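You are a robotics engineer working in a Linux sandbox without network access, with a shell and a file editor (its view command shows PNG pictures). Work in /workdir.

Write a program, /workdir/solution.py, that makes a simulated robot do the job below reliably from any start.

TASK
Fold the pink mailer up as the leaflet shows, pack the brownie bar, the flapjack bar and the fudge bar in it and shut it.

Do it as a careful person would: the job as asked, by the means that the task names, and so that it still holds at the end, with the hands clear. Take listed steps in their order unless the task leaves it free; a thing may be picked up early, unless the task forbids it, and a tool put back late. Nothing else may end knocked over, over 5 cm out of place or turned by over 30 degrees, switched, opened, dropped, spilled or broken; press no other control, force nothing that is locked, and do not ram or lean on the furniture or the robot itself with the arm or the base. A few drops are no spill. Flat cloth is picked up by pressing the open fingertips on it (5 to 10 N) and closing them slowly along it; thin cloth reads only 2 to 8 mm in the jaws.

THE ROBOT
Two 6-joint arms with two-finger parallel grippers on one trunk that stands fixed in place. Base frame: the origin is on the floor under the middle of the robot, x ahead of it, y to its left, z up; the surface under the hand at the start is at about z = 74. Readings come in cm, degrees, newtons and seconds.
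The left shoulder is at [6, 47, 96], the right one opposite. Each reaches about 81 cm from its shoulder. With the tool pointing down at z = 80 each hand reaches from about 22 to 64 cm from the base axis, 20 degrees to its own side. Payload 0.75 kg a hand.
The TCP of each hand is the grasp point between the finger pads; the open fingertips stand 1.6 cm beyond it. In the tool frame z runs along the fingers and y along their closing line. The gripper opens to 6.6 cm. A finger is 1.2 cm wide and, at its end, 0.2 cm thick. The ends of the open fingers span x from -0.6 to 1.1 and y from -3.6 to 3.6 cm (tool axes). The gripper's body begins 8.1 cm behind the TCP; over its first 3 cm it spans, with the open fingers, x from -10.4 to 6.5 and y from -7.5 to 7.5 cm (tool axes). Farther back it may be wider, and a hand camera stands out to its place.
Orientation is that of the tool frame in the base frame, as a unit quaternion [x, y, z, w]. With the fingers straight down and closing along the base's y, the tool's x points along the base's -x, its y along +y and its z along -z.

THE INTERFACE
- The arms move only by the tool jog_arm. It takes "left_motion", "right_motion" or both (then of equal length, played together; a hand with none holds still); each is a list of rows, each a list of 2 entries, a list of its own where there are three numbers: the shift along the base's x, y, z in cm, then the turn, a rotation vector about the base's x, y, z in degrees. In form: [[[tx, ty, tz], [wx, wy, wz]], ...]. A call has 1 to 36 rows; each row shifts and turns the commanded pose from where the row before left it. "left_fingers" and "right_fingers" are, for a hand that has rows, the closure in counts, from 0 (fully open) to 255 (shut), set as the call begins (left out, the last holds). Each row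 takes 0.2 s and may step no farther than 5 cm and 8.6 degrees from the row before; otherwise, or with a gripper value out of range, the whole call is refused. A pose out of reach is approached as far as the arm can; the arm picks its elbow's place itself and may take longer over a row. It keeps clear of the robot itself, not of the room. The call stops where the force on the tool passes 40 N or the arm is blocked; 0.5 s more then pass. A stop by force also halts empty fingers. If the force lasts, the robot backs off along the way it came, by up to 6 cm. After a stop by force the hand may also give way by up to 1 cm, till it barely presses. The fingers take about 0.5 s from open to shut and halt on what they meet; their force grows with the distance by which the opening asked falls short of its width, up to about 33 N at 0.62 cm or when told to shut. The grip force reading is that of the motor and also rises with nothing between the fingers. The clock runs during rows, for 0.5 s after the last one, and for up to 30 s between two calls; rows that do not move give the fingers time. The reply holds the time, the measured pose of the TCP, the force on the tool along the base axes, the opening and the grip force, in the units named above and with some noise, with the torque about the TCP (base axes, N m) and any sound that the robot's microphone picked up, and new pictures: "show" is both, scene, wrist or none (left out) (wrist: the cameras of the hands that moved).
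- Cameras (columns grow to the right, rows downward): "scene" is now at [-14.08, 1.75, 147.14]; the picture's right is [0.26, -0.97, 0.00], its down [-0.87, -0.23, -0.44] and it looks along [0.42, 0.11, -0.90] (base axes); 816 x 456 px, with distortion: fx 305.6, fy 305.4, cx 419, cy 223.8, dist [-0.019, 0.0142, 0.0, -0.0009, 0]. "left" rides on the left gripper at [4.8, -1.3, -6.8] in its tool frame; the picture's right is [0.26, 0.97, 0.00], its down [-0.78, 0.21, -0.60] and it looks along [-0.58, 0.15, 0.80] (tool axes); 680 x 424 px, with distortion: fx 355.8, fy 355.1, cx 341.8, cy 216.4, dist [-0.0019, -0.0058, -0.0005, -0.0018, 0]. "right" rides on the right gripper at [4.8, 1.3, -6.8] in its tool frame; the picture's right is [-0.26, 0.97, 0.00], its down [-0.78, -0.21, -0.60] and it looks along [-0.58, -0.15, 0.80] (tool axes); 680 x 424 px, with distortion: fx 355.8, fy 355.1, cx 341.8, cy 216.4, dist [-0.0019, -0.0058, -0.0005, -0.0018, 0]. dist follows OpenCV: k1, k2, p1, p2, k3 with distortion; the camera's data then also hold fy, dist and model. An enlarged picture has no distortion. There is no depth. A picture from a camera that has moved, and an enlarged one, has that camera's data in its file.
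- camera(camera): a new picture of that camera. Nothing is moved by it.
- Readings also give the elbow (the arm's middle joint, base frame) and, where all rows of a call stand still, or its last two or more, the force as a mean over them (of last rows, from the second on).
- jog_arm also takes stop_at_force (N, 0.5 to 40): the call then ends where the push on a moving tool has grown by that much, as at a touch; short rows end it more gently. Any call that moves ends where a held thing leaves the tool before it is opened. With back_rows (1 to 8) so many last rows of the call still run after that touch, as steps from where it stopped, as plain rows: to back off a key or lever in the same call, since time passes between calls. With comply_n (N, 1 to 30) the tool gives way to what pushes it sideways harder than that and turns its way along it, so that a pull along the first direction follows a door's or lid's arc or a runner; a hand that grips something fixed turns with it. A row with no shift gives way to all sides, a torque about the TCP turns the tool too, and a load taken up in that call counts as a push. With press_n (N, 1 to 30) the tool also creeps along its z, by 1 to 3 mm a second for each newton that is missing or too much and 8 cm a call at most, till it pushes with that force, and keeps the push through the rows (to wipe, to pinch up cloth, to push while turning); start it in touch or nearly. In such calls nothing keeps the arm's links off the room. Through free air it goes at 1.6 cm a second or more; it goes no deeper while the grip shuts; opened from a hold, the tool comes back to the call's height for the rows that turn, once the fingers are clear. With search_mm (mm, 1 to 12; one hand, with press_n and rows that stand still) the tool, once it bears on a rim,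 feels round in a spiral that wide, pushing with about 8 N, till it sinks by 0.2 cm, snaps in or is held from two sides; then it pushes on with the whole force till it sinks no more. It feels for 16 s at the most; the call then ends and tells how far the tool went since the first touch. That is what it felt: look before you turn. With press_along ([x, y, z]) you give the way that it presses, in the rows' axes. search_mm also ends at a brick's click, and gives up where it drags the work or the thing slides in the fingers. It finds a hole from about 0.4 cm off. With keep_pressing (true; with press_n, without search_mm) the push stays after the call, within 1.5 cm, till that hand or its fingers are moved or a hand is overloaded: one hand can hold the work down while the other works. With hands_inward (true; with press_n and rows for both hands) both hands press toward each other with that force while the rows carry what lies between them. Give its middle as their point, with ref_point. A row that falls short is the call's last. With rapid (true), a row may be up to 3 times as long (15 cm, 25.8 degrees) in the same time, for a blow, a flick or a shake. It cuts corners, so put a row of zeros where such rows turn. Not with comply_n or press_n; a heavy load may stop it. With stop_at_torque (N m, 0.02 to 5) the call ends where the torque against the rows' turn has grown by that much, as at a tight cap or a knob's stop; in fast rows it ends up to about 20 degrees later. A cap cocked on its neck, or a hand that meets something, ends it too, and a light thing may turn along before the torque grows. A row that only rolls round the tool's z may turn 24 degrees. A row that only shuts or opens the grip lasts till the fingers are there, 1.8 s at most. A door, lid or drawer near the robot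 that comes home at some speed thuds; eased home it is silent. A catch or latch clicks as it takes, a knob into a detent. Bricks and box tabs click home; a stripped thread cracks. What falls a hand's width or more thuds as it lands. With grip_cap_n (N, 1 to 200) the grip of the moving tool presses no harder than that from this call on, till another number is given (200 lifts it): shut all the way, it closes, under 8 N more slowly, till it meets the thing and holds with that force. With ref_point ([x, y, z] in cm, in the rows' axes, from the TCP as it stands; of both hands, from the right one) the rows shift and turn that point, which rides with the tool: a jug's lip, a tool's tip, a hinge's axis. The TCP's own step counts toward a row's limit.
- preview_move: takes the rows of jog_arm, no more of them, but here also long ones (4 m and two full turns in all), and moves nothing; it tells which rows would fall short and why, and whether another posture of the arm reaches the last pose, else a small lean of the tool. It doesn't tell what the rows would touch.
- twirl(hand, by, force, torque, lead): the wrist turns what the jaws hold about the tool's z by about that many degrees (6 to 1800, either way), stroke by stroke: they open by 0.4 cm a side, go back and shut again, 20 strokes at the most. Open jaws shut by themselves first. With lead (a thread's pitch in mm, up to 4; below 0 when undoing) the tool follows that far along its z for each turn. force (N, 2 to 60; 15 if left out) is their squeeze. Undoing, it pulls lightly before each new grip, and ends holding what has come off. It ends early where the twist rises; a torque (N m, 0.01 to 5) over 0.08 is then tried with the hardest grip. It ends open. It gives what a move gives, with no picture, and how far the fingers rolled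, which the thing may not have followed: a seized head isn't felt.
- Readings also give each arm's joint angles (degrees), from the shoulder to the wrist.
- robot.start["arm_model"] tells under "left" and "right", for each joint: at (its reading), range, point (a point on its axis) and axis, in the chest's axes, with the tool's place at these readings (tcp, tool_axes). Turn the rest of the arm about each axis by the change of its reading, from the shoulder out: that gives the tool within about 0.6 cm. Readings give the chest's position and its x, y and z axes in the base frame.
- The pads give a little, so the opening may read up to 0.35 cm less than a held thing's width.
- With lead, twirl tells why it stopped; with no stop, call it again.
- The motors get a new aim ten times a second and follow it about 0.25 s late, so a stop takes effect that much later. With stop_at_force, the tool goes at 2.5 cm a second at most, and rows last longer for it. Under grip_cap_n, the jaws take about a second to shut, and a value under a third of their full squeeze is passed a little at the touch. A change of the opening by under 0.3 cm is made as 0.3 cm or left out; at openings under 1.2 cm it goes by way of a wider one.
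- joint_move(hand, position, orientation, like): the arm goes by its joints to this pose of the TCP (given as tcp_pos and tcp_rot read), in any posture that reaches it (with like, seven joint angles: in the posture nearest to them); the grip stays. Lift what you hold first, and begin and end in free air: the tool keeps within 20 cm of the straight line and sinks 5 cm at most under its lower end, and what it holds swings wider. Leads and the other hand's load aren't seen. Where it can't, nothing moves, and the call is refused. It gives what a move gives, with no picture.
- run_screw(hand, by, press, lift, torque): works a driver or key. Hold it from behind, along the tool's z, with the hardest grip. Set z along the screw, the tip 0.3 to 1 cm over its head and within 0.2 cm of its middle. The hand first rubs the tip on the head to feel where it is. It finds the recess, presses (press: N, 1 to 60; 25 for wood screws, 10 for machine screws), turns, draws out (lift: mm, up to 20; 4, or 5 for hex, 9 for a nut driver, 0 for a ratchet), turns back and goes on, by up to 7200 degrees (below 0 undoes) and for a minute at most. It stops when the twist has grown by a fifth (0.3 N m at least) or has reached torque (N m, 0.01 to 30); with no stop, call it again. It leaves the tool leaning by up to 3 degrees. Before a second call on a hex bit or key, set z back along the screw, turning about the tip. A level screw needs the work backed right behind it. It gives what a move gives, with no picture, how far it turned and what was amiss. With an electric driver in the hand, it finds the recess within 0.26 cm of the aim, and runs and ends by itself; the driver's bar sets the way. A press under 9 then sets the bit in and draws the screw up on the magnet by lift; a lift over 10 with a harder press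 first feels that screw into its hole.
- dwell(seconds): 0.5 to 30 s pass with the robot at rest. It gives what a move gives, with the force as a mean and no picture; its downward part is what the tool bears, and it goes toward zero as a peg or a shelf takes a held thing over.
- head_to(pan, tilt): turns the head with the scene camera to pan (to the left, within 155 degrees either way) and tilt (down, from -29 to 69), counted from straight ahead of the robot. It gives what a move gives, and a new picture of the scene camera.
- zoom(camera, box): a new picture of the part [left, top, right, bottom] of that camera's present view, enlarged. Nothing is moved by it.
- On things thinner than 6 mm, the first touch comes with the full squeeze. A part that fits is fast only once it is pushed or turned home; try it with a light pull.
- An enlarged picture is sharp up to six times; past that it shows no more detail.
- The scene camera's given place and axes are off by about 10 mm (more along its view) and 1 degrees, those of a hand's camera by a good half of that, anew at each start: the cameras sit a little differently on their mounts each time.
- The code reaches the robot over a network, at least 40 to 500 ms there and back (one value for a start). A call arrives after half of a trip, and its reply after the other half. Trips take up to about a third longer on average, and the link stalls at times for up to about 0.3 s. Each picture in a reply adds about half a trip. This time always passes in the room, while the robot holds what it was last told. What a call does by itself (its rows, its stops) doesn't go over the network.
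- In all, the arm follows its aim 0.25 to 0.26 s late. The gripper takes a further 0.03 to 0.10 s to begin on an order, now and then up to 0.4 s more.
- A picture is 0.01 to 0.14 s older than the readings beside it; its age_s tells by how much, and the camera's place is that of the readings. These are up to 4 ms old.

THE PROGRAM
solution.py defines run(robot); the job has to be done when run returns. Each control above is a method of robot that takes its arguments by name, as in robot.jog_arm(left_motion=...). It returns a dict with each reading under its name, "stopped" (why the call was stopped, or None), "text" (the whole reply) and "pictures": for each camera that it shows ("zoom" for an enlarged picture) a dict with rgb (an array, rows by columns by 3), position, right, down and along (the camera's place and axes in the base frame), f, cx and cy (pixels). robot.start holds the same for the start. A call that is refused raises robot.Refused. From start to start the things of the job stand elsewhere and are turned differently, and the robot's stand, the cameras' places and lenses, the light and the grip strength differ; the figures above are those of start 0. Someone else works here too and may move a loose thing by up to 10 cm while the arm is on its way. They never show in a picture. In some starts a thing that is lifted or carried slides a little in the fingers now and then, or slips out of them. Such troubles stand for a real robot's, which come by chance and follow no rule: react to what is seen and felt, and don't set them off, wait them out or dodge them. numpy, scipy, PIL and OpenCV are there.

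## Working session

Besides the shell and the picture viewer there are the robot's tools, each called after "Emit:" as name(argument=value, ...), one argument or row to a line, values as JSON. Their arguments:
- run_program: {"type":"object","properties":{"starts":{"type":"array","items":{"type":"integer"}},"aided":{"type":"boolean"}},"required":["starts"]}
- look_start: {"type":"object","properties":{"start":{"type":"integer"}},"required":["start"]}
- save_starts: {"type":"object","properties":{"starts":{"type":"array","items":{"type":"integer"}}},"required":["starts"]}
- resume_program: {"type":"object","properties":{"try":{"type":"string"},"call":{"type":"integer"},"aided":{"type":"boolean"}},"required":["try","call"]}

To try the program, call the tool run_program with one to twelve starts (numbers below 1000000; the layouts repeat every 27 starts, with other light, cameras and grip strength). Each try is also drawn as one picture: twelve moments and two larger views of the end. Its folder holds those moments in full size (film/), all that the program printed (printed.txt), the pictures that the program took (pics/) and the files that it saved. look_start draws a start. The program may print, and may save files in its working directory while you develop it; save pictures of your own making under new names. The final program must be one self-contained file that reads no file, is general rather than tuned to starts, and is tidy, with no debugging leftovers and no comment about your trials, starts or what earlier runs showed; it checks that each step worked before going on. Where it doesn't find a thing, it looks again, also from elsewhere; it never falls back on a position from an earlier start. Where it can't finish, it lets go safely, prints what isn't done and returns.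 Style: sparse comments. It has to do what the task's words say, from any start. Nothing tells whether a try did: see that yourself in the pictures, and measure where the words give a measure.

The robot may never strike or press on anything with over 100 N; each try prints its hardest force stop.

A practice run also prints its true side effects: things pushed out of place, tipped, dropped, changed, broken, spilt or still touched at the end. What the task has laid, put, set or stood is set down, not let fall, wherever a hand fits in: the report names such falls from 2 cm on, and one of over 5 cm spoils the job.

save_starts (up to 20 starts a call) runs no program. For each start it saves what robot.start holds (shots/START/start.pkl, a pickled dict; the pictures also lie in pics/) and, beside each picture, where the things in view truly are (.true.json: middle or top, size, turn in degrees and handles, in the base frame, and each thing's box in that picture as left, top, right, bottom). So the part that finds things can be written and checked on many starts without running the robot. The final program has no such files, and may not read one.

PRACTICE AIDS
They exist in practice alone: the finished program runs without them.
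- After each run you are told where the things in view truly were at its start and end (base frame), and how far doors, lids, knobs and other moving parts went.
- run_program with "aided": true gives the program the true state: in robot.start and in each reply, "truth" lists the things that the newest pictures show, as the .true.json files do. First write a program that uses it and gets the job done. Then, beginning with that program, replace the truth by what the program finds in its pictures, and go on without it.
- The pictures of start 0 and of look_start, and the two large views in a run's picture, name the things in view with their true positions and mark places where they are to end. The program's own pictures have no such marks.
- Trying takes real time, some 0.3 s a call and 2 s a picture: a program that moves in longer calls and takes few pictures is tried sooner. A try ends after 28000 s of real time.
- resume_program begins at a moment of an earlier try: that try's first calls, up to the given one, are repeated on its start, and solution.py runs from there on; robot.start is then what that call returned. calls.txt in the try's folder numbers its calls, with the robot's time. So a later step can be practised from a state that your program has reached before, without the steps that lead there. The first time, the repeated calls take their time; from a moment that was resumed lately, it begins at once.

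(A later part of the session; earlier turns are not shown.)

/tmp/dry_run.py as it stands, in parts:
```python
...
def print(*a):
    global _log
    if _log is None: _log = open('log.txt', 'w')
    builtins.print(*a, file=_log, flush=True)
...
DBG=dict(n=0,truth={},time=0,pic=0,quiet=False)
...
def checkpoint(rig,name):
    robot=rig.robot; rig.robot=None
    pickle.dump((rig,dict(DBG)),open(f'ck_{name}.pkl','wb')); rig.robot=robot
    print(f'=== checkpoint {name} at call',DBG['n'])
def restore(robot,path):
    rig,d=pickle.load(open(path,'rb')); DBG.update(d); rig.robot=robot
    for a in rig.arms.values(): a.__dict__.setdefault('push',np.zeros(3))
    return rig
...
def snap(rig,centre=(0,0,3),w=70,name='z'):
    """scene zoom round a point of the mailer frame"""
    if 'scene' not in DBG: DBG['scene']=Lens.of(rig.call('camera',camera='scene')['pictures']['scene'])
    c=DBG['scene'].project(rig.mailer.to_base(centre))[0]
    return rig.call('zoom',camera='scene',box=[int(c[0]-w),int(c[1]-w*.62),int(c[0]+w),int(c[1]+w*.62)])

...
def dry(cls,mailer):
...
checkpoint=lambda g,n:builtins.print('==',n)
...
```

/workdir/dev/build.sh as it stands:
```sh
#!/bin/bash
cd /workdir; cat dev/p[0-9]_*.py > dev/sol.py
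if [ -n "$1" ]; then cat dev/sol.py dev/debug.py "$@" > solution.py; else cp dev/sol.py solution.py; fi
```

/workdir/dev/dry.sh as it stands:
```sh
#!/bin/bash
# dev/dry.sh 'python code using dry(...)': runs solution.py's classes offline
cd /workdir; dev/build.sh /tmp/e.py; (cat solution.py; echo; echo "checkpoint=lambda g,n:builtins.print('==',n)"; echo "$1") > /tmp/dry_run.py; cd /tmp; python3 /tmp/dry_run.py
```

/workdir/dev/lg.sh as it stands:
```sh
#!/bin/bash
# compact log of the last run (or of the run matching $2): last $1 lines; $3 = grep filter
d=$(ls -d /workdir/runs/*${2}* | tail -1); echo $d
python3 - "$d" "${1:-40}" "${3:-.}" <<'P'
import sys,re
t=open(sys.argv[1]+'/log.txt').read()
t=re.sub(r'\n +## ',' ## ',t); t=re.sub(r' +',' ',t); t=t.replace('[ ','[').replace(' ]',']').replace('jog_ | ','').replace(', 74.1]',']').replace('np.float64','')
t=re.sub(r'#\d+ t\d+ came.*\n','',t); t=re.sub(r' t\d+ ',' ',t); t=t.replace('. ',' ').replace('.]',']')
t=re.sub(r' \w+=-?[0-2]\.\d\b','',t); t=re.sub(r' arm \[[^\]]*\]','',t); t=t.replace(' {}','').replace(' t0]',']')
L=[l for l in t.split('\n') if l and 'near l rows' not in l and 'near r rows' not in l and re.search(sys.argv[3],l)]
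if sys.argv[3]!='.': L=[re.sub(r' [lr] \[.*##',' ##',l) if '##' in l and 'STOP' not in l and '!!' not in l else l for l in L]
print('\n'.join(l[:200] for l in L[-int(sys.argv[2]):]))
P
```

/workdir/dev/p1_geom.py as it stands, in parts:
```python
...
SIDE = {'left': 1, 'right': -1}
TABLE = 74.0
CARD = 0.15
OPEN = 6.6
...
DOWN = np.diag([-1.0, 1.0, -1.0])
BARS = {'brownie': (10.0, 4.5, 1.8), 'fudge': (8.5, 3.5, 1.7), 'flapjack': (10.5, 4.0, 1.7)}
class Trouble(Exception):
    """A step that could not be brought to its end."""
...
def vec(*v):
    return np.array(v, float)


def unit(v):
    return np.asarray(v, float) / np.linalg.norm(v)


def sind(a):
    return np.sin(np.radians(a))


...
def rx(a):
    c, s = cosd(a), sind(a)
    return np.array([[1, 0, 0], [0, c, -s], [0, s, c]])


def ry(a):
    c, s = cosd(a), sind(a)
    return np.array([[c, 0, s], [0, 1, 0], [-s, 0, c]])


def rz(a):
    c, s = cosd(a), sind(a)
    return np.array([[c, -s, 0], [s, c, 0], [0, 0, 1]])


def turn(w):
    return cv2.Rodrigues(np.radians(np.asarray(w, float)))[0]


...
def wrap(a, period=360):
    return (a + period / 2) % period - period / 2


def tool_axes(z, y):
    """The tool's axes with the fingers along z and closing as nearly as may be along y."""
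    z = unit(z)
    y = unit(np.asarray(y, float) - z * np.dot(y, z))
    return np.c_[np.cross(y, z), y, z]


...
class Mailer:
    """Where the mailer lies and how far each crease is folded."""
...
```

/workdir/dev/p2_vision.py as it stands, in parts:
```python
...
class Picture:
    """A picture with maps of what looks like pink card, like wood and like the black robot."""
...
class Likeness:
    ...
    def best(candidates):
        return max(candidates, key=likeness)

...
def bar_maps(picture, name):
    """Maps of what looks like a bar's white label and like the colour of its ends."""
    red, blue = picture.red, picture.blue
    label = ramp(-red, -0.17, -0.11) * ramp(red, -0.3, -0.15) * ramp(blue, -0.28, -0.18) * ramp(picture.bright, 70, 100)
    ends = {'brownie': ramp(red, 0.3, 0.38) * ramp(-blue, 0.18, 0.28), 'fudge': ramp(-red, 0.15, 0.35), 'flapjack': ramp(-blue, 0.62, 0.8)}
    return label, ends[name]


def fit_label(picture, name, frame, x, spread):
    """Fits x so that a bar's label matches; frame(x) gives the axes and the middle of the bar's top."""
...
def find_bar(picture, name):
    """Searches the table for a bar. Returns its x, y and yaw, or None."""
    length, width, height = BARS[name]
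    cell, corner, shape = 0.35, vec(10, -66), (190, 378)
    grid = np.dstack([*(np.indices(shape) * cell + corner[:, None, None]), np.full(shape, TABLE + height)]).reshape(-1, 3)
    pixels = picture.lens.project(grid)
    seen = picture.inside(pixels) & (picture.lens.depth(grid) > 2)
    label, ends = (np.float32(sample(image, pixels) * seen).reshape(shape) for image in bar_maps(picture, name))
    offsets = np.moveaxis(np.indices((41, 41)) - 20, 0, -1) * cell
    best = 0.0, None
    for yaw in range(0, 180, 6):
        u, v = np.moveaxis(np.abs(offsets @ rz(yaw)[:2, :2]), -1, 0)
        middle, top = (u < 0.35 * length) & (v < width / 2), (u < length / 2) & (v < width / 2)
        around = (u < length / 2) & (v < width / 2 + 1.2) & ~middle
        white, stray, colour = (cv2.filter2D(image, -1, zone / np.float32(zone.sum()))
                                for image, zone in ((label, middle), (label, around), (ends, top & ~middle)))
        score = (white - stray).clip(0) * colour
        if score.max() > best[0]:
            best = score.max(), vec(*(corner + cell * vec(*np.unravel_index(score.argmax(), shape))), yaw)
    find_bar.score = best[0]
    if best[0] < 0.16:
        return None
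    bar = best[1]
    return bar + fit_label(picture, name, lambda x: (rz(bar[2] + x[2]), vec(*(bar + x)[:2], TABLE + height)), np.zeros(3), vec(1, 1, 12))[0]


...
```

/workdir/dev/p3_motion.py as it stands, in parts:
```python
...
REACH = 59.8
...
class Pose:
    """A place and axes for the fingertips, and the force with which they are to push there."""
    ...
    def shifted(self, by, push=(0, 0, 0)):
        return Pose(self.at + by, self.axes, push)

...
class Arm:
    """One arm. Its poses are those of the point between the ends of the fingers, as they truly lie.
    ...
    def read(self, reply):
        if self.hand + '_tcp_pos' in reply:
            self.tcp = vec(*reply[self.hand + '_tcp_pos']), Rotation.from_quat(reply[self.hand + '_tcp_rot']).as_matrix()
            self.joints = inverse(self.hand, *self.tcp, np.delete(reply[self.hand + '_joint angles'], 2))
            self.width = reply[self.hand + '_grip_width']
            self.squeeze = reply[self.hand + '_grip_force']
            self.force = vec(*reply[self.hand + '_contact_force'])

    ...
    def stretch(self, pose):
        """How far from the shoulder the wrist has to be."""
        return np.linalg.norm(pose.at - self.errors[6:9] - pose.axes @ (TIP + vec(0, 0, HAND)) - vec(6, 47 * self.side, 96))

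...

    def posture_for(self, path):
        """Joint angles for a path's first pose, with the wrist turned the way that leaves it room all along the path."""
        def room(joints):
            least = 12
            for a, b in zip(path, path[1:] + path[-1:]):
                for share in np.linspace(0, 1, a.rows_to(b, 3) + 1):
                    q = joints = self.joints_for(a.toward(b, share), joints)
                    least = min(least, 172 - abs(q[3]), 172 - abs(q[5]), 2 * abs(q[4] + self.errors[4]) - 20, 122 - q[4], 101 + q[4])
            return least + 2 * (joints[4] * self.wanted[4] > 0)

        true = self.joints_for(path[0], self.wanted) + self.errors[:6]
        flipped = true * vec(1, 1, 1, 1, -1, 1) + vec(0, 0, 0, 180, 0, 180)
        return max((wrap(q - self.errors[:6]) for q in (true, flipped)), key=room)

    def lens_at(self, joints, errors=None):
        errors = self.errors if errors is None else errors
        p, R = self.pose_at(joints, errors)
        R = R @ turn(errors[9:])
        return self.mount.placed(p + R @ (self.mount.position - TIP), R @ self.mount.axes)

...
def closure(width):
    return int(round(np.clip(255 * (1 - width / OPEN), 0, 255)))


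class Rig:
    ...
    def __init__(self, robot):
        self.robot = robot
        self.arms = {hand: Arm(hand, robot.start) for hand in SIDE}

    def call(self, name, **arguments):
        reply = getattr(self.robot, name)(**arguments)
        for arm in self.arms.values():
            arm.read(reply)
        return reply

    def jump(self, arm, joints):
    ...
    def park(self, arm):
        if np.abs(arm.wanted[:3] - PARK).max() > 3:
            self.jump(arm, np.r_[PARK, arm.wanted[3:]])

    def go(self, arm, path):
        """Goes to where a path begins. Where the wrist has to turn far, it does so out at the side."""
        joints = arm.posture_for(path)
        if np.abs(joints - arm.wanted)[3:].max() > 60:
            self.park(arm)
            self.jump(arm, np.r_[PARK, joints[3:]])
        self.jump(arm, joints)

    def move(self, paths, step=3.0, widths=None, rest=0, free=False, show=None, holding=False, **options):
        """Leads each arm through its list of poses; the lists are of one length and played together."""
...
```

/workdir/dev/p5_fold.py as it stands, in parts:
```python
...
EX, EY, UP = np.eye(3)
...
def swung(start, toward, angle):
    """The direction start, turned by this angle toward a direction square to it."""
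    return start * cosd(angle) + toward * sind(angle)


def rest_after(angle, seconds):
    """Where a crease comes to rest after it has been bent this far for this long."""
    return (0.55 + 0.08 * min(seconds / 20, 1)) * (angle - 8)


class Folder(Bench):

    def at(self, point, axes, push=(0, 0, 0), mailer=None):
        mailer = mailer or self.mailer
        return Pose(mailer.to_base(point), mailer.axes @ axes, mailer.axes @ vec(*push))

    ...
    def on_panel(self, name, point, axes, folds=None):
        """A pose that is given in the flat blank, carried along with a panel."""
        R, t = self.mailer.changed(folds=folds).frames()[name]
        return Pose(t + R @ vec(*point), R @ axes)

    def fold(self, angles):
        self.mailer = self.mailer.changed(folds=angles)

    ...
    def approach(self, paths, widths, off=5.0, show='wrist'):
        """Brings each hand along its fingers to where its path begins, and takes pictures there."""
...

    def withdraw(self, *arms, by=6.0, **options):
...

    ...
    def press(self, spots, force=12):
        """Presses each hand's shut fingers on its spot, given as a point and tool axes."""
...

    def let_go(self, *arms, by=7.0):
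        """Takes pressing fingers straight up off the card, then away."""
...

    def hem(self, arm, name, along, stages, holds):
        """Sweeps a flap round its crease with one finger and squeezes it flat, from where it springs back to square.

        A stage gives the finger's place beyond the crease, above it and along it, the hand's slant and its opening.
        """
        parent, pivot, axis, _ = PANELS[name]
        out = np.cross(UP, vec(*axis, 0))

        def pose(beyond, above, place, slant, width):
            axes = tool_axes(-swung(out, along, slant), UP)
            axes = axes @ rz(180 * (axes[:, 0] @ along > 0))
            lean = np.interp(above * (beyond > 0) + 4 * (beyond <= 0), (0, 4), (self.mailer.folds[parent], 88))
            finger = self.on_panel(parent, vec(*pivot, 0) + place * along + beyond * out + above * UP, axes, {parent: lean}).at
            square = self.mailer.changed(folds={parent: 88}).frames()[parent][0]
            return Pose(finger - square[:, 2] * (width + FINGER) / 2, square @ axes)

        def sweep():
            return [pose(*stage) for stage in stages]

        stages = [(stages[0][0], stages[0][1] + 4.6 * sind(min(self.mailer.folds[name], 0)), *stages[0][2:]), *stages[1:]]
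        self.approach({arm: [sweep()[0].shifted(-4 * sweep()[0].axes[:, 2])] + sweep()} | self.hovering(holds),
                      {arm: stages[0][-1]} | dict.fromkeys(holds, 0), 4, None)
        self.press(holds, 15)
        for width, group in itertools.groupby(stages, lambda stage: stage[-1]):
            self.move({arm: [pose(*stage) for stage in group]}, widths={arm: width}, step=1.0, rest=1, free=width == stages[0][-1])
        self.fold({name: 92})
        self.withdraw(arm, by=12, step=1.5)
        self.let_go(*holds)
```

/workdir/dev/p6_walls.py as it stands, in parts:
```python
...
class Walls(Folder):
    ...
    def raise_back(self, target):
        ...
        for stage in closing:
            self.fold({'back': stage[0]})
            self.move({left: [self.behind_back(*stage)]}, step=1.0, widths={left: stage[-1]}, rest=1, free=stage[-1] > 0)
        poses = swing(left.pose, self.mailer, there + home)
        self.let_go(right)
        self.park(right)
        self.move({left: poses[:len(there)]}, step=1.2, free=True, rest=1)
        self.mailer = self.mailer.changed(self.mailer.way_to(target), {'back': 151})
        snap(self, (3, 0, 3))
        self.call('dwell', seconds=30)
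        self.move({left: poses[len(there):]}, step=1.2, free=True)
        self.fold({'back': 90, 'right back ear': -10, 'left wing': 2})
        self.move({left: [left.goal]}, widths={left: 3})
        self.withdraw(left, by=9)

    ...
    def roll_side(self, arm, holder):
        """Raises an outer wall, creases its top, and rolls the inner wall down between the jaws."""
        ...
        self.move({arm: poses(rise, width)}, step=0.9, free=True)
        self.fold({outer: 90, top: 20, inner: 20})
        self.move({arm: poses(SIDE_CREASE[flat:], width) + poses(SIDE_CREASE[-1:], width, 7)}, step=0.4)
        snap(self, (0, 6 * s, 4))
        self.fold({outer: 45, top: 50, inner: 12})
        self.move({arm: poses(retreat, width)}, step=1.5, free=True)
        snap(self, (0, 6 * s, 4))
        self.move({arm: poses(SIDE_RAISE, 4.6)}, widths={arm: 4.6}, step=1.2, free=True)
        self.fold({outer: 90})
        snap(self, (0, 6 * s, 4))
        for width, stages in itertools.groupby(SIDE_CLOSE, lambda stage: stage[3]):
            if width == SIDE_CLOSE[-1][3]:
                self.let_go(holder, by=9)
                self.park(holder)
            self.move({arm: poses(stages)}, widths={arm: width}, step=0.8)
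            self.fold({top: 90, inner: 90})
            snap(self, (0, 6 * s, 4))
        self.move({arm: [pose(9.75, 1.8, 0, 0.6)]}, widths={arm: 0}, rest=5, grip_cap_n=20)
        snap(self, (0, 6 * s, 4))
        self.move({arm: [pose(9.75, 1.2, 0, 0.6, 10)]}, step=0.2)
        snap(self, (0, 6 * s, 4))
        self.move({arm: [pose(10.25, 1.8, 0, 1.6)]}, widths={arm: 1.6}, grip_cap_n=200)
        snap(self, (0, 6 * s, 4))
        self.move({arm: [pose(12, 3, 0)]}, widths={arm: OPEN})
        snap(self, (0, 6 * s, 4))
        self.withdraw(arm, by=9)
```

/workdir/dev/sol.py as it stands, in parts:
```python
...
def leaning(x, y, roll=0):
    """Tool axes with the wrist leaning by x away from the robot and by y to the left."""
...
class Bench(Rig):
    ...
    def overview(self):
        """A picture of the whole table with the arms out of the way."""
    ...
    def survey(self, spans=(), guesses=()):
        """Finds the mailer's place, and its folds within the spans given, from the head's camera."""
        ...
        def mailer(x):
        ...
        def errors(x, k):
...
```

```bash
cd /workdir; python3 - <<'P'
def sub(p,*pairs):
    s=open(p).read()
    for a,b in zip(pairs[::2],pairs[1::2]):
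        assert s.count(a)==1,(p,a,s.count(a))
        s=s.replace(a,b)
    open(p,'w').write(s)
sub('dev/p2_vision.py',"    return label, ends[name]\n","    return label, (2 * ends[name] - sum(ends.values())) * 1.0\n".replace("(2 * ends[name] - sum(ends.values())) * 1.0","2 * ends[name] - sum(ends.values())"),
"    if best[0] < 0.16:","    if best[0] < 0.18:")
sub('dev/p3_motion.py','''    def posture_for(self, path):
        """Joint angles for a path's first pose, with the wrist turned the way that leaves it room all along the path."""''',
'''    def posture_for(self, path):
        """The room that the wrist's joints have along a path, and the joint angles for its first pose that give the most."""''',
"        return max((wrap(q - self.errors[:6]) for q in (true, flipped)), key=room)",
"        return max(((room(q), q) for q in wrap(np.array([true, flipped]) - self.errors[:6])), key=lambda choice: choice[0])",
"        joints = arm.posture_for(path)\n","        joints = arm.posture_for(path)[1]\n",
"        self.arms = {hand: Arm(hand, robot.start) for hand in SIDE}\n","        self.arms = {hand: Arm(hand, robot.start) for hand in SIDE}\n        self.clicks = 0\n",
"            arm.read(reply)\n        return reply","            arm.read(reply)\n        self.clicks += str(reply.get('heard')).count('click')\n        return reply")
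sub('dev/p5_fold.py','''def rest_after(angle, seconds):
    """Where a crease comes to rest after it has been bent this far for this long."""
    return (0.55 + 0.08 * min(seconds / 20, 1)) * (angle - 8)


''','',
"    def hem(self, arm, name, along, stages, holds):","    def hem(self, arm, name, along, stages, holds, seconds=0):",
"        out = np.cross(UP, vec(*axis, 0))\n\n        def pose(beyond","        out = np.cross(UP, vec(*axis, 0))\n        upright = self.mailer.folds[parent] if parent == 'lid' else 88\n\n        def pose(beyond",
"(self.mailer.folds[parent], 88))","(self.mailer.folds[parent], upright))",
"folds={parent: 88}","folds={parent: upright}",
"        self.press(holds, 15)\n","        if holds:\n            self.press(holds, 15)\n",
"free=width == stages[0][-1])\n","free=width == stages[0][-1])\n            if width < 1 and seconds:\n                self.call('dwell', seconds=seconds)\n",
"        self.let_go(*holds)","        if holds:\n            self.let_go(*holds)")
s=open('dev/p6_walls.py').read()
s=''.join(l for l in s.splitlines(True) if 'snap(self' not in l)
open('dev/p6_walls.py','w').write(s)
sub('dev/p6_walls.py','''        self.move({arm: [pose(9.75, 1.2, 0, 0.6, 10)]}, step=0.2)
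''','''        for force in (10, 17, 24):
            if self.clicks < 2:
                self.move({arm: [pose(9.75, 1.2, 0, 0.6, force)]}, step=0.2)
''',"        self.fold({outer: 90})\n        for width","        self.fold({outer: 90})\n        self.clicks = 0\n        for width")
P
cat > dev/p7_bars.py <<'P'


# ---------------------------------------------------------------- the bars

GRIP_HEIGHT = 0.6
# Corners of the gripper's body, from the fingertips, in the tool's axes.
HULL = np.array([(x, s * y, z) for s in (1, -1) for x, y, z in ((2, 7.5, -8.9), (-2.5, 7.5, -8.9), (6.5, 2.9, -9.1), (-10.4, 2.1, -10.6),
                                                                 (-10.4, 2.1, -15))])
# Each bar's Y in the box, and the hand's lean that keeps its fingers off the side wall.
SLOTS = {'brownie': (4.85, -12), 'fudge': (-5.35, 12), 'flapjack': (-0.5, 0)}


def on_table(bar):
    return Pose(vec(bar[0], bar[1], TABLE), rz(bar[2]))


def gripping(bar, pitch, lean=0):
    """The hand's pose on a bar, whose own pose is that of the middle of its underside."""
    return Pose(bar.at + GRIP_HEIGHT * bar.axes[:, 2], bar.axes @ leaning(pitch, lean, 180))


def awkwardness(arm, pose, reach):
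    """How far a pose overstretches the arm or brings the hand's body near the table, the robot's plate or the leaflet."""
    x, _, z = (pose.at + HULL @ pose.axes.T).T
    excess = vec(arm.stretch(pose) - reach, TABLE + 3 - z.min(), np.minimum(19.5 - x, 86 - z).max(), (x.max() - 55) / 10)
    return 3 * excess.clip(0).sum()


class Packer(Walls):

    def sight(self, arm, reply):
        picture = Picture(reply['pictures'][arm.hand])
        picture.lens = arm.lens_at(arm.joints)
        return picture

    def spot_bar(self, name):
        """Looks for a bar with the head's camera, and then with each hand's."""
        bar = find_bar(self.overview(), name)
        for arm, (x, y, roll) in itertools.product(self.arms.values(), ((30, 6, 180), (32, 30, 0), (40, 36, 150), (34, 44, 90))):
            if bar is None:
                path = [Pose(vec(x, y * arm.side, TABLE + z), leaning(0, 0, roll * arm.side)) for z in (25, 24)]
                self.go(arm, path)
                bar = find_bar(self.sight(arm, self.move({arm: path}, widths={arm: OPEN}, show='wrist')), name)
                self.park(arm)
        if bar is None:
            raise Trouble(f'the {name} bar is not to be seen')
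        return bar

    def plan_grip(self, arm, bar, way, pitches):
        """The handiest turn, pitch and lean of the hand for taking a bar along this way, and the hand's path."""
        def path(flip, pitch, lean):
            grip = gripping(on_table(bar + vec(0, 0, flip)), pitch, lean)
            return [grip.shifted(7 * UP + 2 * grip.axes[:, 0]), grip, grip.shifted(3 * UP)] + [gripping(pose, pitch) for pose in way]

        def cost(choice):
            hover, grip, *_, last = path(*choice)
            return (awkwardness(arm, hover, 58) + awkwardness(arm, grip, 56.5) + awkwardness(arm, last, 58)
                    + 0.02 * abs(choice[1] + 12) + 0.15 * abs(choice[2]))

        for choice in sorted(itertools.product((0, 180), pitches, (0, 8, -8, 15, -15)), key=cost)[:40]:
            if max(map(arm.stretch, path(*choice))) < REACH - 0.5 and arm.posture_for(path(*choice))[0] > 4:
                return choice, path(*choice)
        raise Trouble('a bar lies out of reach')

    def lift_bar(self, name, bar, way, pitches):
        """Takes a bar up and carries it to the last but one pose of its way. Returns the arm and the hand's pitch."""
        arm = self.arms['left' if bar[1] > 0 else 'right']
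        (flip, pitch, lean), path = self.plan_grip(arm, bar, way, pitches)
        reply = self.approach({arm: path}, {arm: OPEN}, 3)
        for height in (2.2, 0):
            seen = find_bar(self.sight(arm, reply), name)
            if seen is None or np.hypot(*(seen - bar)[:2]) > 1 + 1.5 * height or abs(wrap(seen[2] - bar[2], 180)) > 15:
                self.withdraw(arm)
                raise Trouble(f'the {name} bar has moved')
            print('   bar', name, seen, seen - bar, round(find_bar.score, 2), flip, pitch, lean)
            bar = vec(seen[0], seen[1], bar[2] + wrap(seen[2] - bar[2], 180))
            grip = gripping(on_table(bar + vec(0, 0, flip)), pitch, lean)
            reply = self.move({arm: [grip.shifted(height * UP)]}, step=1.2, rest=1, free=height > 0, show='wrist' if height else None)
        self.move({arm: [grip]}, widths={arm: 0}, grip_cap_n=4.5, rest=7)
        self.move({arm: [grip.shifted(3 * UP)]}, step=1.0, holding=True)
        if abs(arm.width - BARS[name][1] + 0.1) > 0.5:
            raise Trouble(f'the {name} bar is not in the hand')
        return arm, pitch

    def lay_bar(self, arm, name, path):
        """Leads a bar down this path, lets go and leaves."""
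        self.move({arm: path[:-1] + [path[-1].shifted(0.8 * UP)]}, step=1.2, holding=True, rest=1)
        self.move({arm: [path[-1].shifted(np.zeros(3), -UP)]}, step=0.3, rest=1)
        self.move({arm: path[-1:]}, widths={arm: BARS[name][1] + 0.6}, grip_cap_n=200, rest=2)
        self.move({arm: [path[-1].shifted(UP), path[-1].shifted(-9 * path[-1].axes[:, 2])]}, step=1.5)

    def shift_bar(self, name, bar, spot):
        way = [on_table(spot).shifted(3 * UP), on_table(spot)]
        arm, pitch = self.lift_bar(name, bar, way, range(-40, 41, 4))
        self.move({arm: [gripping(way[0], pitch)]}, step=2, holding=True)
        self.lay_bar(arm, name, [gripping(way[1], pitch)])

    def slide_in_hand(self, picture, name, bar):
        """How far a held bar is from its expected pose: along itself, upward and in pitch."""
        def frame(x):
            return bar.axes @ ry(x[2]), bar.at + bar.axes @ (vec(x[0], 0, x[1] + GRIP_HEIGHT) + ry(x[2]) @ vec(0, 0, BARS[name][2] - GRIP_HEIGHT))

        x, contrast = fit_label(picture, name, frame, np.zeros(3), vec(1, 0.5, 10))
        print('   in hand', x, contrast)
        return x

    def pack_bar(self, name, bar):
        y, lean = SLOTS[name]
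        side = np.sign(bar[1])

        def slot(x, z):
            return self.at((x, y, CARD + BARS[name][1] / 2 * sind(abs(lean)) + z), rx(-lean))

        beside = self.at((-2, 22 * side, 0), rz(-25 * side))
        way = [beside.shifted(3 * UP), beside.shifted(8.5 * UP), slot(-0.3, 8.2), slot(0, 0.8)]
        arm, pitch = self.lift_bar(name, bar, way, (-12, -16))
        reply = self.move({arm: [gripping(pose, pitch) for pose in way[:3]]}, step=2, holding=True, rest=1, show='wrist')
        held = arm.pose.axes @ leaning(pitch, 0, 180).T
        along, down, droop = self.slide_in_hand(self.sight(arm, reply), name, Pose(arm.pose.at - GRIP_HEIGHT * held[:, 2], held))
        if abs(along) > 1.2 or abs(droop) > 8:
            self.lay_bar(arm, name, [gripping(pose, pitch) for pose in (way[1], beside)])
            raise Trouble(f'the {name} bar slid in the fingers')
        self.lay_bar(arm, name, [gripping(slot(x - along, z), pitch) for x, z in ((0, 7), (0, 3), (0.3, 0))])
        self.withdraw(arm, by=3)
P
cat > dev/p8_lid.py <<'P'


# ---------------------------------------------------------------- the lid

WING_SWEEP = ((3.6, -1.8, 17, 25, 4.6), (4, 0, 17, 25, 4.6), (3.7, 1.7, 17, 25, 4.6), (3, 3, 17, 25, 4.6), (1.8, 3.8, 17.2, 25, 4.6),
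              (0, 3.9, 17.5, 25, 4.6), (0, 3.8, 17.5, 25, 3.8), (-1.8, 3.5, 18, 25, 3.8), (-1.8, 0.25, 18, 25, 0.3),
              (-1.8, 6.2, 18, 25, OPEN), (-1.8, 6.2, 18, 25, OPEN))


class Closer(Packer):

    def fold_tuck(self, arm, most=135):
        axes = tool_axes(-swung(arm.side * EY, EX, 25), UP)
        axes = axes @ rz(180 * (axes[:, 0] @ EX < 0))

        def pose(angle):
            return self.on_panel('tuck', (28, 6.9 * arm.side, 0), axes, {'tuck': angle})

        start, rest = self.mailer.folds['tuck'], 0.55 * (most - 8)
        there = [pose(angle) for angle in np.linspace(start, most, 10)]
        self.approach({arm: [there[0].shifted(-4 * there[0].axes[:, 2])] + there}, {arm: 4}, 3, None)
        self.move({arm: there[:1]}, step=1.2, free=True)
        self.move({arm: there[:1]}, widths={arm: 0}, rest=3)
        self.move({arm: there[1:]}, step=1.5)
        snap(self, (3, 0, 12))
        self.move({arm: [pose(angle) for angle in np.linspace(most, rest, 6)]}, step=1.5)
        self.fold({'tuck': rest})
        self.move({arm: [pose(rest)]}, widths={arm: 2.5}, rest=1)
        self.withdraw(arm, by=9, step=1.5)

    def turn_wing(self, arm, seconds):
        self.hem(arm, arm.hand + ' wing', EX, WING_SWEEP, {}, seconds)

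    def shut_lid(self, arm):
        """Takes the lid's corner between the jaws, which bend the tuck in while they bring the lid down."""
        def ends(lid, tuck):
            folds = {'lid': lid, 'tuck': tuck}
            return [self.on_panel(name, (x, 3 * arm.side, -0.3), DOWN, folds).at for name, x in (('lid', 21), ('tuck', 27.8))]

        def pose(lid, tuck, width=None, turned=0, force=0):
            on_lid, on_tuck = ends(lid, tuck)
            side = self.mailer.axes[:, 1]
            across = turn(side * turned) @ unit(on_tuck - on_lid)
            axes = tool_axes(-swung(np.cross(side, across), side * arm.side, np.interp(lid, (0, 50), (52, 20))), across)
            axes = axes @ rz(180 * (axes[:, 0] @ side * arm.side < 0))
            return Pose(on_lid + across * (width or np.linalg.norm(on_tuck - on_lid)) / 2, axes, -force * UP)

        def span(tuck):
            return np.linalg.norm(np.subtract(*ends(0, tuck)))

        start, rest = self.mailer.folds['lid'], self.mailer.folds['tuck']
        down = [pose(lid, rest, OPEN) for lid in np.linspace(start, 46, 7)]
        tucking = [pose(lid, 112) for lid in np.linspace(46, 69, 5)]
        home = [pose(lid, 112, OPEN, turned) for lid, turned in ((69, 0), (72, 10), (78, 22), (85, 33), (90, 40))]
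        self.approach({arm: [down[0].shifted(-4 * down[0].axes[:, 2])] + down + tucking + home}, {arm: OPEN}, 2, None)
        self.move({arm: down}, step=1.0, free=True)
        self.fold({'lid': 46})
        snap(self, (0, 0, 8))
        for tuck in np.linspace(rest, 112, 4)[1:]:
            self.move({arm: [pose(46, tuck)]}, widths={arm: span(tuck)}, step=1.0)
        self.fold({'tuck': 112})
        snap(self, (0, 0, 8))
        self.move({arm: tucking}, step=0.7, free=True)
        self.fold({'lid': 69})
        snap(self, (0, 0, 8))
        for width in (5.4, OPEN):
            self.move({arm: [pose(69, 112, width)]}, widths={arm: width}, step=1.0)
        snap(self, (0, 0, 8))
        self.fold({'lid': 90, 'tuck': 90})
        self.move({arm: home + [pose(90, 112, OPEN, 40, 4)]}, step=0.7, rest=1)
        snap(self, (0, 0, 8))
        self.let_go(arm)
P
cat > /tmp/e.py <<'P'
def steps(g):
    L,R=g.arms.values(); g.clicks=0
    sp={'back':(40,110),'front':(0,120)}
    g.roll_side(R,L); print('   survey clicks',g.clicks)
    g.survey(sp|{'right outer':(0,95),'right top':(0,100),'right inner':(0,120)},[{'right outer':42,'right top':40,'right inner':45},{'right top':90,'right inner':90}])
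    checkpoint(g,'h')
    for name in BARS:
        g.pack_bar(name,g.spot_bar(name))
    g.survey(sp|{'lid':(0,30)})
    checkpoint(g,'i')
    g.fold_tuck(L); g.survey({'lid':(0,60),'tuck':(0,130)})
    checkpoint(g,'j')
    g.turn_wing(L,0); g.survey({'lid':(0,60),'tuck':(0,130),'left wing':(0,130)})
    g.turn_wing(R,8); g.survey({'lid':(0,60),'tuck':(0,130),'right wing':(0,130)})
    checkpoint(g,'k')
    g.shut_lid(L); g.survey({'lid':(0,95),'tuck':(0,130)})
    checkpoint(g,'l')
def run(robot):
    g=restore(robot,'../054_start26/ck_g.pkl'); g.__class__=Closer
    steps(g)
P
cat > /tmp/d.py <<'P'
F={'back':87,'front':88}
for h in SIDE: F|={h+' back ear':91,h+' front ear':91}
F|={'left outer':90,'left top':90,'left inner':90}
g=dry(Closer,Mailer(40.75,0.85,-0.7,F)); DBG['lim']=0.7
B={'brownie':vec(32.6,32.6,144),'flapjack':vec(30.5,-34.2,31),'fudge':vec(51.3,-31.8,109)}
g.spot_bar=lambda n:B[n]; g.sight=lambda a,r:None; find_bar=lambda p,n:B[n]; find_bar.score=1; g.slide_in_hand=lambda *a:np.zeros(3)
_j=g.robot.jog_arm
def j(**k):
    if k.get('grip_cap_n')==4.5:
        for h in SIDE:
            if h+'_fingers' in k: k[h+'_fingers']=closure(4.1 if h=='left' else 3.65)
    return _j(**k)
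g.robot.jog_arm=j
steps(g)
P
dev/dry.sh "$(cat /tmp/d.py)" 2>&1 | cut -c1-190
```

```text
   near r rows pry<roll_side B87 rail/r.front ear=0.3
   near r rows pry<roll_side B87 rail/r.front ear=0.3
   near r rows roll_side B87 rail/other=0.4
   near l rows let_go<roll_side B87 cam/other=0.3
   survey clicks 0
== h
   bar brownie [ 32.6  32.6 144. ] [0. 0. 0.] 1 0 -12 0
   bar brownie [ 32.6  32.6 144. ] [0. 0. 0.] 1 0 -12 0
   bar fudge [ 51.3 -31.8 109. ] [0. 0. 0.] 1 180 -16 0
   bar fudge [ 51.3 -31.8 109. ] [0. 0. 0.] 1 180 -16 0
   near r rows pack_bar B87 body/other=-1.4 rail/other=-1.4 d405/other=-1.3 fore/other=-1.2 cam/other=0.2
   near r rows lay_bar<pack_bar B87 body/other=-1.4 fore/other=-1.4 d405/other=-1.3 rail/other=-1.2
   near r rows lay_bar<pack_bar B87 fore/other=-1.3 body/other=-1.3 d405/other=-1.2 rail/other=0.3
   near r rows lay_bar<pack_bar B87 fore/other=-1.3 body/other=-1.2 d405/other=-1.2
   near r rows lay_bar<pack_bar B87 body/other=-1.4 d405/other=-1.3 rail/other=-1.3 fore/other=-1.3 cam/other=-0.6
   near r rows withdraw<pack_bar B87 body/other=-1.4 cam/other=-1.4 rail/other=-1.4 fore/other=-1.3 d405/other=-1.3
   near r jump park<go<approach B87 body/other=-1.4 fing/other=-1.4 cam/other=-1.4 d405/other=-1.4 rail/other=-1.3 fore/other=-1.3
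   bar flapjack [ 30.5 -34.2  31. ] [0. 0. 0.] 1 180 -12 0
   bar flapjack [ 30.5 -34.2  31. ] [0. 0. 0.] 1 180 -12 0
   near r rows pack_bar B87 body/other=-1.4 rail/other=-1.4 d405/other=-1.3 fore/other=-0.9
   near r rows lay_bar<pack_bar B87 body/other=-1.4 d405/other=-1.3 rail/other=-1.2 fore/other=-1.2
   near r rows lay_bar<pack_bar B87 body/other=-1.4 fore/other=-1.4 d405/other=-1.3 rail/other=-0.3
   near r rows lay_bar<pack_bar B87 body/other=-1.4 fore/other=-1.4 d405/other=-1.3 rail/other=0.2
   near r rows lay_bar<pack_bar B87 body/other=-1.5 rail/other=-1.4 d405/other=-1.4 fore/other=-1.3 cam/other=0.4
   near r rows withdraw<pack_bar B87 d405/other=-1.5 body/other=-1.4 rail/other=-1.4 fore/other=-1.3 cam/other=-1.3
   near l jump park<<lambda> B87 fing/other=-1.5 d405/other=-1.5 body/other=-1.4 cam/other=-1.4 rail/other=-1.3 fore/other=-1.1
== i
== j
== k
   near l jump go<approach<shut_lid B87 fing/lid=0.0 fing/l.wing=0.3 fing/tuck=0.6
   near l rows shut_lid B87 rail/tuck=0.1
== l
```

```bash
cd /workdir; sed -i 's/down\[0\].shifted(-4 \* down\[0\].axes\[:, 2\])\] + down + tucking + home}, {arm: OPEN}, 2, None/down[0].shifted(-5 * down[0].axes[:, 2])] + down + tucking + home}, {arm: OPEN}, 6, None/' dev/p8_lid.py; sed -i 's/g.spot_bar=lambda n:B\[n\]/g.spot_bar=lambda n:(g.survey(),B[n])[1]/' /tmp/d.py; dev/dry.sh "$(cat /tmp/d.py)" 2>&1 | grep -v '  bar' | cut -c1-190; dev/build.sh /tmp/e.py
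```

```text
   near r rows pry<roll_side B87 rail/r.front ear=0.3
   near r rows pry<roll_side B87 rail/r.front ear=0.3
   near r rows roll_side B87 rail/other=0.4
   near l rows let_go<roll_side B87 cam/other=0.3
   survey clicks 0
== h
== i
== j
== k
Traceback (most recent call last):
  File "/tmp/dry_run.py", line 1609, in <module>
    steps(g)
    ~~~~~^^^
  File "/tmp/dry_run.py", line 1589, in steps
    g.shut_lid(L); g.survey({'lid':(0,95),'tuck':(0,130)})
    ~~~~~~~~~~^^^
  File "/tmp/dry_run.py", line 1387, in shut_lid
    self.approach({arm: [down[0].shifted(-5 * down[0].axes[:, 2])] + down + tucking + home}, {arm: OPEN}, 6, None)
    ~~~~~~~~~~~~~^^^^^^^^^^^^^^^^^^^^^^^^^^^^^^^^^^^^^^^^^^^^^^^^^^^^^^^^^^^^^^^^^^^^^^^^^^^^^^^^^^^^^^^^^^^^^^^^^
  File "/tmp/dry_run.py", line 948, in approach
    self.go(arm, leads[arm] + path[1:])
    ~~~~~~~^^^^^^^^^^^^^^^^^^^^^^^^^^^^
  File "/tmp/dry_run.py", line 728, in go
    joints = arm.posture_for(path)[1]
             ~~~~~~~~~~~~~~~^^^^^^
  File "/tmp/dry_run.py", line 644, in posture_for
    return max(((room(q), q) for q in wrap(np.array([true, flipped]) - self.errors[:6])), key=lambda choice: choice[0])
  File "/tmp/dry_run.py", line 644, in <genexpr>
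    return max(((room(q), q) for q in wrap(np.array([true, flipped]) - self.errors[:6])), key=lambda choice: choice[0])
                 ~~~~^^^
  File "/tmp/dry_run.py", line 638, in room
    q = joints = self.joints_for(a.toward(b, share), joints)
                 ~~~~~~~~~~~~~~~^^^^^^^^^^^^^^^^^^^^^^^^^^^^
  File "/tmp/dry_run.py", line 628, in joints_for
    raise Trouble(f'the {self.hand} hand does not reach {pose.at.round(1)}')
sol_dbg.Trouble: the left hand does not reach [52.1 12.4 95.3]
```

Emit:
resume_program(
  try="054_start26",
  call=295,
  aided=true,
)

```text
start 26: the program crashed; ended at 885 s after 51 calls; force stops 0; side effects: none; picture: runs/055_start26/film.png
truly, at the start (base frame, cm): pink mailer middle [31.5, -3.0, 74.1], turned -87.0 degrees; brownie bar middle [32.6, 32.6, 74.9], turned 144.0 degrees; pink mailer inside top [31.9, -2.9, 74.2], turned -87.0 degrees; flapjack bar middle [30.5, -34.2, 74.8], turned 31.0 degrees; fudge bar middle [51.3, -31.8, 74.8], turned 109.0 degrees; pink mailer left outer wall middle [30.9, 9.8, 74.1], turned to 0.0 degrees (shut 90.0, open 0.0); pink mailer left back ear middle [40.1, 9.5, 74.1], turned to 0.0 degrees (shut 90.0, open 0.0); pink mailer left wall top middle [30.7, 13.2, 74.1], turned to 0.0 degrees (shut 90.0, open 0.0); pink mailer left inner wall middle [30.6, 16.6, 74.1], turned to 0.0 degrees (shut 90.0, open 0.0); pink mailer back wall middle [40.8, -2.5, 74.1], turned to -0.0 degrees (shut 90.0, open 0.0); pink mailer left front ear middle [21.8, 8.6, 74.1], turned to -0.0 degrees (shut 90.0, open 0.0); pink mailer left lid wing middle [49.6, 9.1, 74.1], turned to 0.0 degrees (shut 90.0, open 0.0); pink mailer right inner wall middle [32.5, -22.6, 74.1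], turned to 0.0 degrees (shut 90.0, open 0.0); pink mailer right wall top middle [32.3, -19.2, 74.1], turned to 0.0 degrees (shut 90.0, open 0.0); pink mailer front wall middle [22.3, -3.4, 74.1], turned to 0.0 degrees (shut 90.0, open 0.0); pink mailer right outer wall middle [32.2, -15.7, 74.1], turned to 0.0 degrees (shut 90.0, open 0.0)
truly, at the end (base frame, cm): pink mailer middle [42.2, 0.8, 74.1], turned -91.0 degrees; brownie bar middle [32.6, 32.6, 74.9], turned 143.0 degrees; pink mailer inside top [42.6, 0.8, 74.2], turned -91.0 degrees; flapjack bar middle [30.5, -34.2, 74.8], turned 31.0 degrees; fudge bar middle [51.3, -31.8, 74.8], turned 109.0 degrees; pink mailer right inner wall middle [41.9, -18.7, 74.8], turned to 13.2 degrees (shut 90.0, open 0.0); pink mailer right wall top middle [42.0, -15.4, 74.1], turned to -0.2 degrees (shut 90.0, open 0.0); pink mailer right outer wall middle [42.0, -12.0, 74.1], turned to 0.0 degrees (shut 90.0, open 0.0); pink mailer right front ear middle [38.6, -8.5, 77.2], turned to 89.2 degrees (shut 90.0, open 0.0); pink mailer right back ear middle [45.6, -8.6, 77.3], turned to 89.9 degrees (shut 90.0, open 0.0); pink mailer right lid wing middle [48.7, -10.5, 86.6], turned to 0.0 degrees (shut 90.0, open 0.0); pink mailer front wall middle [36.0, 0.9, 77.3], turned to 88.1 degrees (shut 90.0, open 0.0); pink mailer back wall middle [48.5, 0.7, 77.3], turned to 87.3 degrees (shut 90.0, open 0.0); pink mailer lid middle [48.9, 0.7, 86.5], turned to 0.3 degrees (shut 90.0, open 0.0); pink mailer tuck flap middle [49.3, 0.7, 95.3], turned to 0.1 degrees (shut 90.0, open 0.0); pink mailer left inner wall middle [42.4, 9.9, 77.4], turned to 92.2 degrees (shut 90.0, open 0.0)
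truly, parts that move: pink mailer left outer wall turns from 90 (shut) to 0 (open) degrees: 0 at the start, 0 to 90.4 on the way, 89.6 at the end; pink mailer left back ear turns from 90 (shut) to 0 (open) degrees: 0 at the start, 0 to 90.8 on the way, 89.5 at the end; pink mailer left wall top turns from 90 (shut) to 0 (open) degrees: 0 at the start, -0.2 to 103 on the way, 87.7 at the end; pink mailer left inner wall turns from 90 (shut) to 0 (open) degrees: 0 at the start, 0 to 95.5 on the way, 92.2 at the end; pink mailer back wall turns from 90 (shut) to 0 (open) degrees: -0 at the start, -0 to 87.8 on the way, 87.3 at the end; pink mailer left front ear turns from 90 (shut) to 0 (open) degrees: -0 at the start, -0 to 92.9 on the way, 89.5 at the end; pink mailer left lid wing turns from 90 (shut) to 0 (open) degrees: 0 at the start, 0 to 1.7 on the way, 1.7 at the end; pink mailer right inner wall turns from 90 (shut) to 0 (open) degrees: 0 at the start, 0 to 36.6 on the way, 13.2 at the end
Traceback (most recent call last):
  File "solution.py", line 1593, in run
    steps(g)
    ~~~~~^^^
  File "solution.py", line 1577, in steps
    g.roll_side(R,L); print('   survey clicks',g.clicks)
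    ~~~~~~~~~~~^^^^^
  File "solution.py", line 1173, in roll_side
    self.pry(arm, inner, (-1.5, 22.6 * s), s * EY, leaning(0, 0, 180), 29, 7.5)
    ~~~~~~~~^^^^^^^^^^^^^^^^^^^^^^^^^^^^^^^^^^^^^^^^^^^^^^^^^^^^^^^^^^^^^^^^^^^
  File "solution.py", line 1016, in pry
    raise Trouble(f'the {name} would not come off the table')
sol_dbg.Trouble: the right inner would not come off the table
```

```bash
cd /workdir; dev/lg.sh 70 055 | cut -c1-170 | grep -E 'look|##|w6.[0-3]|w5' | head -60; ls runs/055_start26/*.png | head -30
```

```text
#298 r [-1.48 -19.47 5.76] e[0.02 0.13 -0.16] F[1 1 4] w6.58/0 ## [[41.4, 0.7] 0] F=88 B=87 rfe=90 rbe=90 lt=88
 look [-0.04 -0.17 -0.08] [15 12] {'right inner': (-0.1)} [40.71 0.68 -0.77]
#299 r [-1.59 -19.45 1.7] e[-0.09 0.15 -0.02] F[1 1 4] w6.58/0 ## [[41.4, 0.7] 0] F=88 B=87 rfe=90 rbe=90 li=92
 look [-0.01 -0 -0.11] [23 13] [40.7 0.68 -0.88]
#302 r [-1.55 -19.59 -0.07] e[-0.05 0.01 0.01] F[-3 -2 23] w6.29/8
#303 r [-1.54 -19.12 1.61] e[-0.04 -0.07 0.09] F[-9 -11 15] w6.26/7
#304 r [-1.53 -19.78 5.44] e[-0.03 -0.18 -0.48] F[5 5 -0] w6.54/0 ## [[41.4, 0.8] 0] F=88 B=87 rfe=90 rbe=90 li=92 ri=8.4
 look [0.01 0.1 3.3] [7 11] {'right inner': (0.2)} [40.71 0.78 2.41]
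#305 r [-1.26 -19.43 1.75] e[0.24 0.12 0.04] F[-8 -5 3] w6.54/0 ## [[41.4, 0.8] 0] F=88 B=87 rfe=90 rbe=90 li=92 ri=8.4
 look [0.01 -0.12 -0.51] [16 22] [40.72 0.66 1.9]
#308 r [-1.6 -19.52 -0.1] e[-0.1 0.03 -0.01] F[-0 1 24] w5.88/9
#309 r [-1.59 -19 1.64] e[-0.09 -0.18 0.21] F[-8 -9 16] w5.87/7
#310 r [-1.59 -19.67 5.57] e[-0.09 -0.12 -0.34] F[4 3 0] w6.56/0 ## [[41.5, 0.8] 0] F=88 B=87 rfe=90 rbe=90 lt=88 ri=9.7
 look [-0 0.01 0.2] [8 12] {'right inner': (0.1)} [40.72 0.67 2.1]
#311 r [-1.48 -19.75 1.75] e[0.02 -0.1 0.01] F[2 1 3] w6.56/0 ## [[41.5, 0.8] 0] F=88 B=87 rfe=90 rbe=90 li=92 ri=9.7
 look [-0 0 -0.04] [13 15] [40.72 0.67 2.06]
#314 r [-1.53 -19.5 -0.06] e[-0.03 0.15 0] F[-3 -1 20] w5.85/8
#315 r [-1.53 -18.96 1.41] e[-0.03 -0.05 -0.01] F[-7 -7 14] w5.47/0
#316 r [-1.73 -19.7 5.46] e[-0.23 -0.05 -0.48] F[4 4 0] w6.56/0 ## [[41.7, 1.0] 0] F=88 B=87 rfe=89 rbe=90 li=92 ri=7.9
 look [-0.01 0.2 -0.29] [8 11] {'right inner': (-0.4)} [40.71 0.87 1.77]
#317 r [-1.64 -19.54 1.6] e[-0.14 0.05 -0.09] F[0 0 3] w6.56/0 ## [[41.7, 1.0] 0] F=88 B=87 rfe=89 rbe=90 li=92 ri=7.9
 look [-0.51 -0.01 -1.97] [29 18] [40.2 0.86 -0.2]
#320 r [-1.55 -19.82 -0.08] e[-0.05 -0.23 0.04] F[-1 -2 22] w6.22/6
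#321 r [-1.55 -19.33 1.64] e[-0.05 -0.31 0.13] F[-6 -11 14] w6.17/9
#322 r [-1.7 -19.81 5.68] e[-0.2 -0.21 -0.21] F[5 4 0] w6.56/0 ## [[41.8, 0.8] -1] F=88 B=87 rfe=89 rbe=90 lt=88 ri=11
 look [-0 -0.17 -0.77] [13 9] {'right inner': (0.1)} [40.2 0.69 -0.96]
#323 r [-1.58 -19.62 1.86] e[-0.08 -0.17 0.14] F[-1 -2 4] w6.56/0 ## [[41.8, 0.8] -1] F=88 B=87 rfe=89 rbe=90 li=92 ri=11
 look [0.11 -0.01 -0.23] [21 10] [40.32 0.68 -1.2]
#326 r [-1.56 -19.51 -0.03] e[-0.06 -0.06 0.04] F[-4 -5 24] w6.19/8
#327 r [-1.54 -19 1.65] e[-0.04 -0.15 0.15] F[-10 -11 20] w6.19/8
#328 r [-1.67 -19.36 5.58] e[-0.17 0.09 -0.35] F[3 3 1] w6.58/0 ## [[41.9, 0.9] -1] F=88 B=87 rfe=89 rbe=90 li=92 ri=12
 look [0.1 0.18 0.03] [11 10] {'right inner': (-1.9)} [40.42 0.86 -1.17]
#329 r [-1.58 -19.61 1.7] e[-0.08 0.09 -0.06] F[1 1 4] w6.58/0 ## [[41.9, 0.9] -1] F=88 B=87 rfe=89 rbe=90 li=92 ri=12
 look [-0.13 -0.06 -0.25] [20 17] [40.29 0.79 -1.42]
#332 r [-1.54 -19.48 -0.02] e[-0.04 0.22 0.02] F[1 0 23] w6.19/6
#333 r [-1.57 -19.05 1.63] e[-0.07 0.05 0.13] F[-6 -8 14] w6.15/5
#334 r [-1.71 -19.87 5.49] e[-0.21 -0.17 -0.47] F[4 5 -0] w6.54/0 ## [[41.9, 0.9] -1] F=88 B=87 rfe=89 rbe=90 li=92 ri=12
 look [0 0.07 0.01] [12 10] {'right inner': (-2.1)} [40.29 0.86 -1.41]
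#335 r [-1.62 -19.73 1.81] e[-0.12 0.07 0.1] F[1 2 4] w6.54/0 ## [[41.9, 0.9] -1] F=88 B=87 rfe=89 rbe=90 li=92 ri=12
 look [0.01 -0.01 -0.04] [17 13] [40.29 0.85 -1.45]
#338 r [-1.53 -19.86 -0.06] e[-0.03 -0.06 0.03] F[-0 -0 22] w5.97/6
#339 r [-1.56 -19.33 1.71] e[-0.06 -0.22 0.27] F[-8 -11 17] w5.92/9
#340 r [-1.69 -19.85 5.54] e[-0.19 -0.05 -0.37] F[4 5 0] w6.60/0 ## [[42.0, 0.9] -1] F=88 B=87 rfe=89 rbe=90 li=92 ri=9.5
 look [0.03 0 2.12] [9 11] {'right inner': (-1.3)} [40.32 0.85 0.67]
#341 r [-1.69 -19.58 1.63] e[-0.19 0.02 -0.03] F[-8 -5 3] w6.60/0 ## [[42.0, 0.9] -1] F=88 B=87 rfe=89 rbe=90 li=92 ri=9.5
 look [-0 -0.05 -1.38] [22 12] [40.32 0.79 -0.71]
#344 r [-1.59 -19.8 -0.07] e[-0.09 -0.2 0.07] F[-3 -4 25] w6.05/8
#345 r [-1.43 -19.13 1.64] e[0.07 -0.18 0.18] F[-9 -9 18] w6.04/7
#346 r [-1.56 -19.81 5.4] e[-0.06 -0.21 -0.46] F[5 5 -0] w6.60/0 ## [[42.2, 0.8] -1] F=88 B=87 rfe=89 rbe=90 li=92 ri=13
 look [0 0.03 -0.64] [11 12] {'right inner': (-1.4)} [40.32 0.82 -1.35]
runs/055_start26/298_fit_right.png
runs/055_start26/299_fit_right.png
runs/055_start26/304_fit_right.png
runs/055_start26/305_fit_right.png
runs/055_start26/310_fit_right.png
runs/055_start26/311_fit_right.png
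runs/055_start26/316_fit_right.png
runs/055_start26/317_fit_right.png
runs/055_start26/322_fit_right.png
runs/055_start26/323_fit_right.png
runs/055_start26/328_fit_right.png
runs/055_start26/329_fit_right.png
runs/055_start26/334_fit_right.png
runs/055_start26/335_fit_right.png
runs/055_start26/340_fit_right.png
runs/055_start26/341_fit_right.png
runs/055_start26/346_fit_right.png
runs/055_start26/film.png
```

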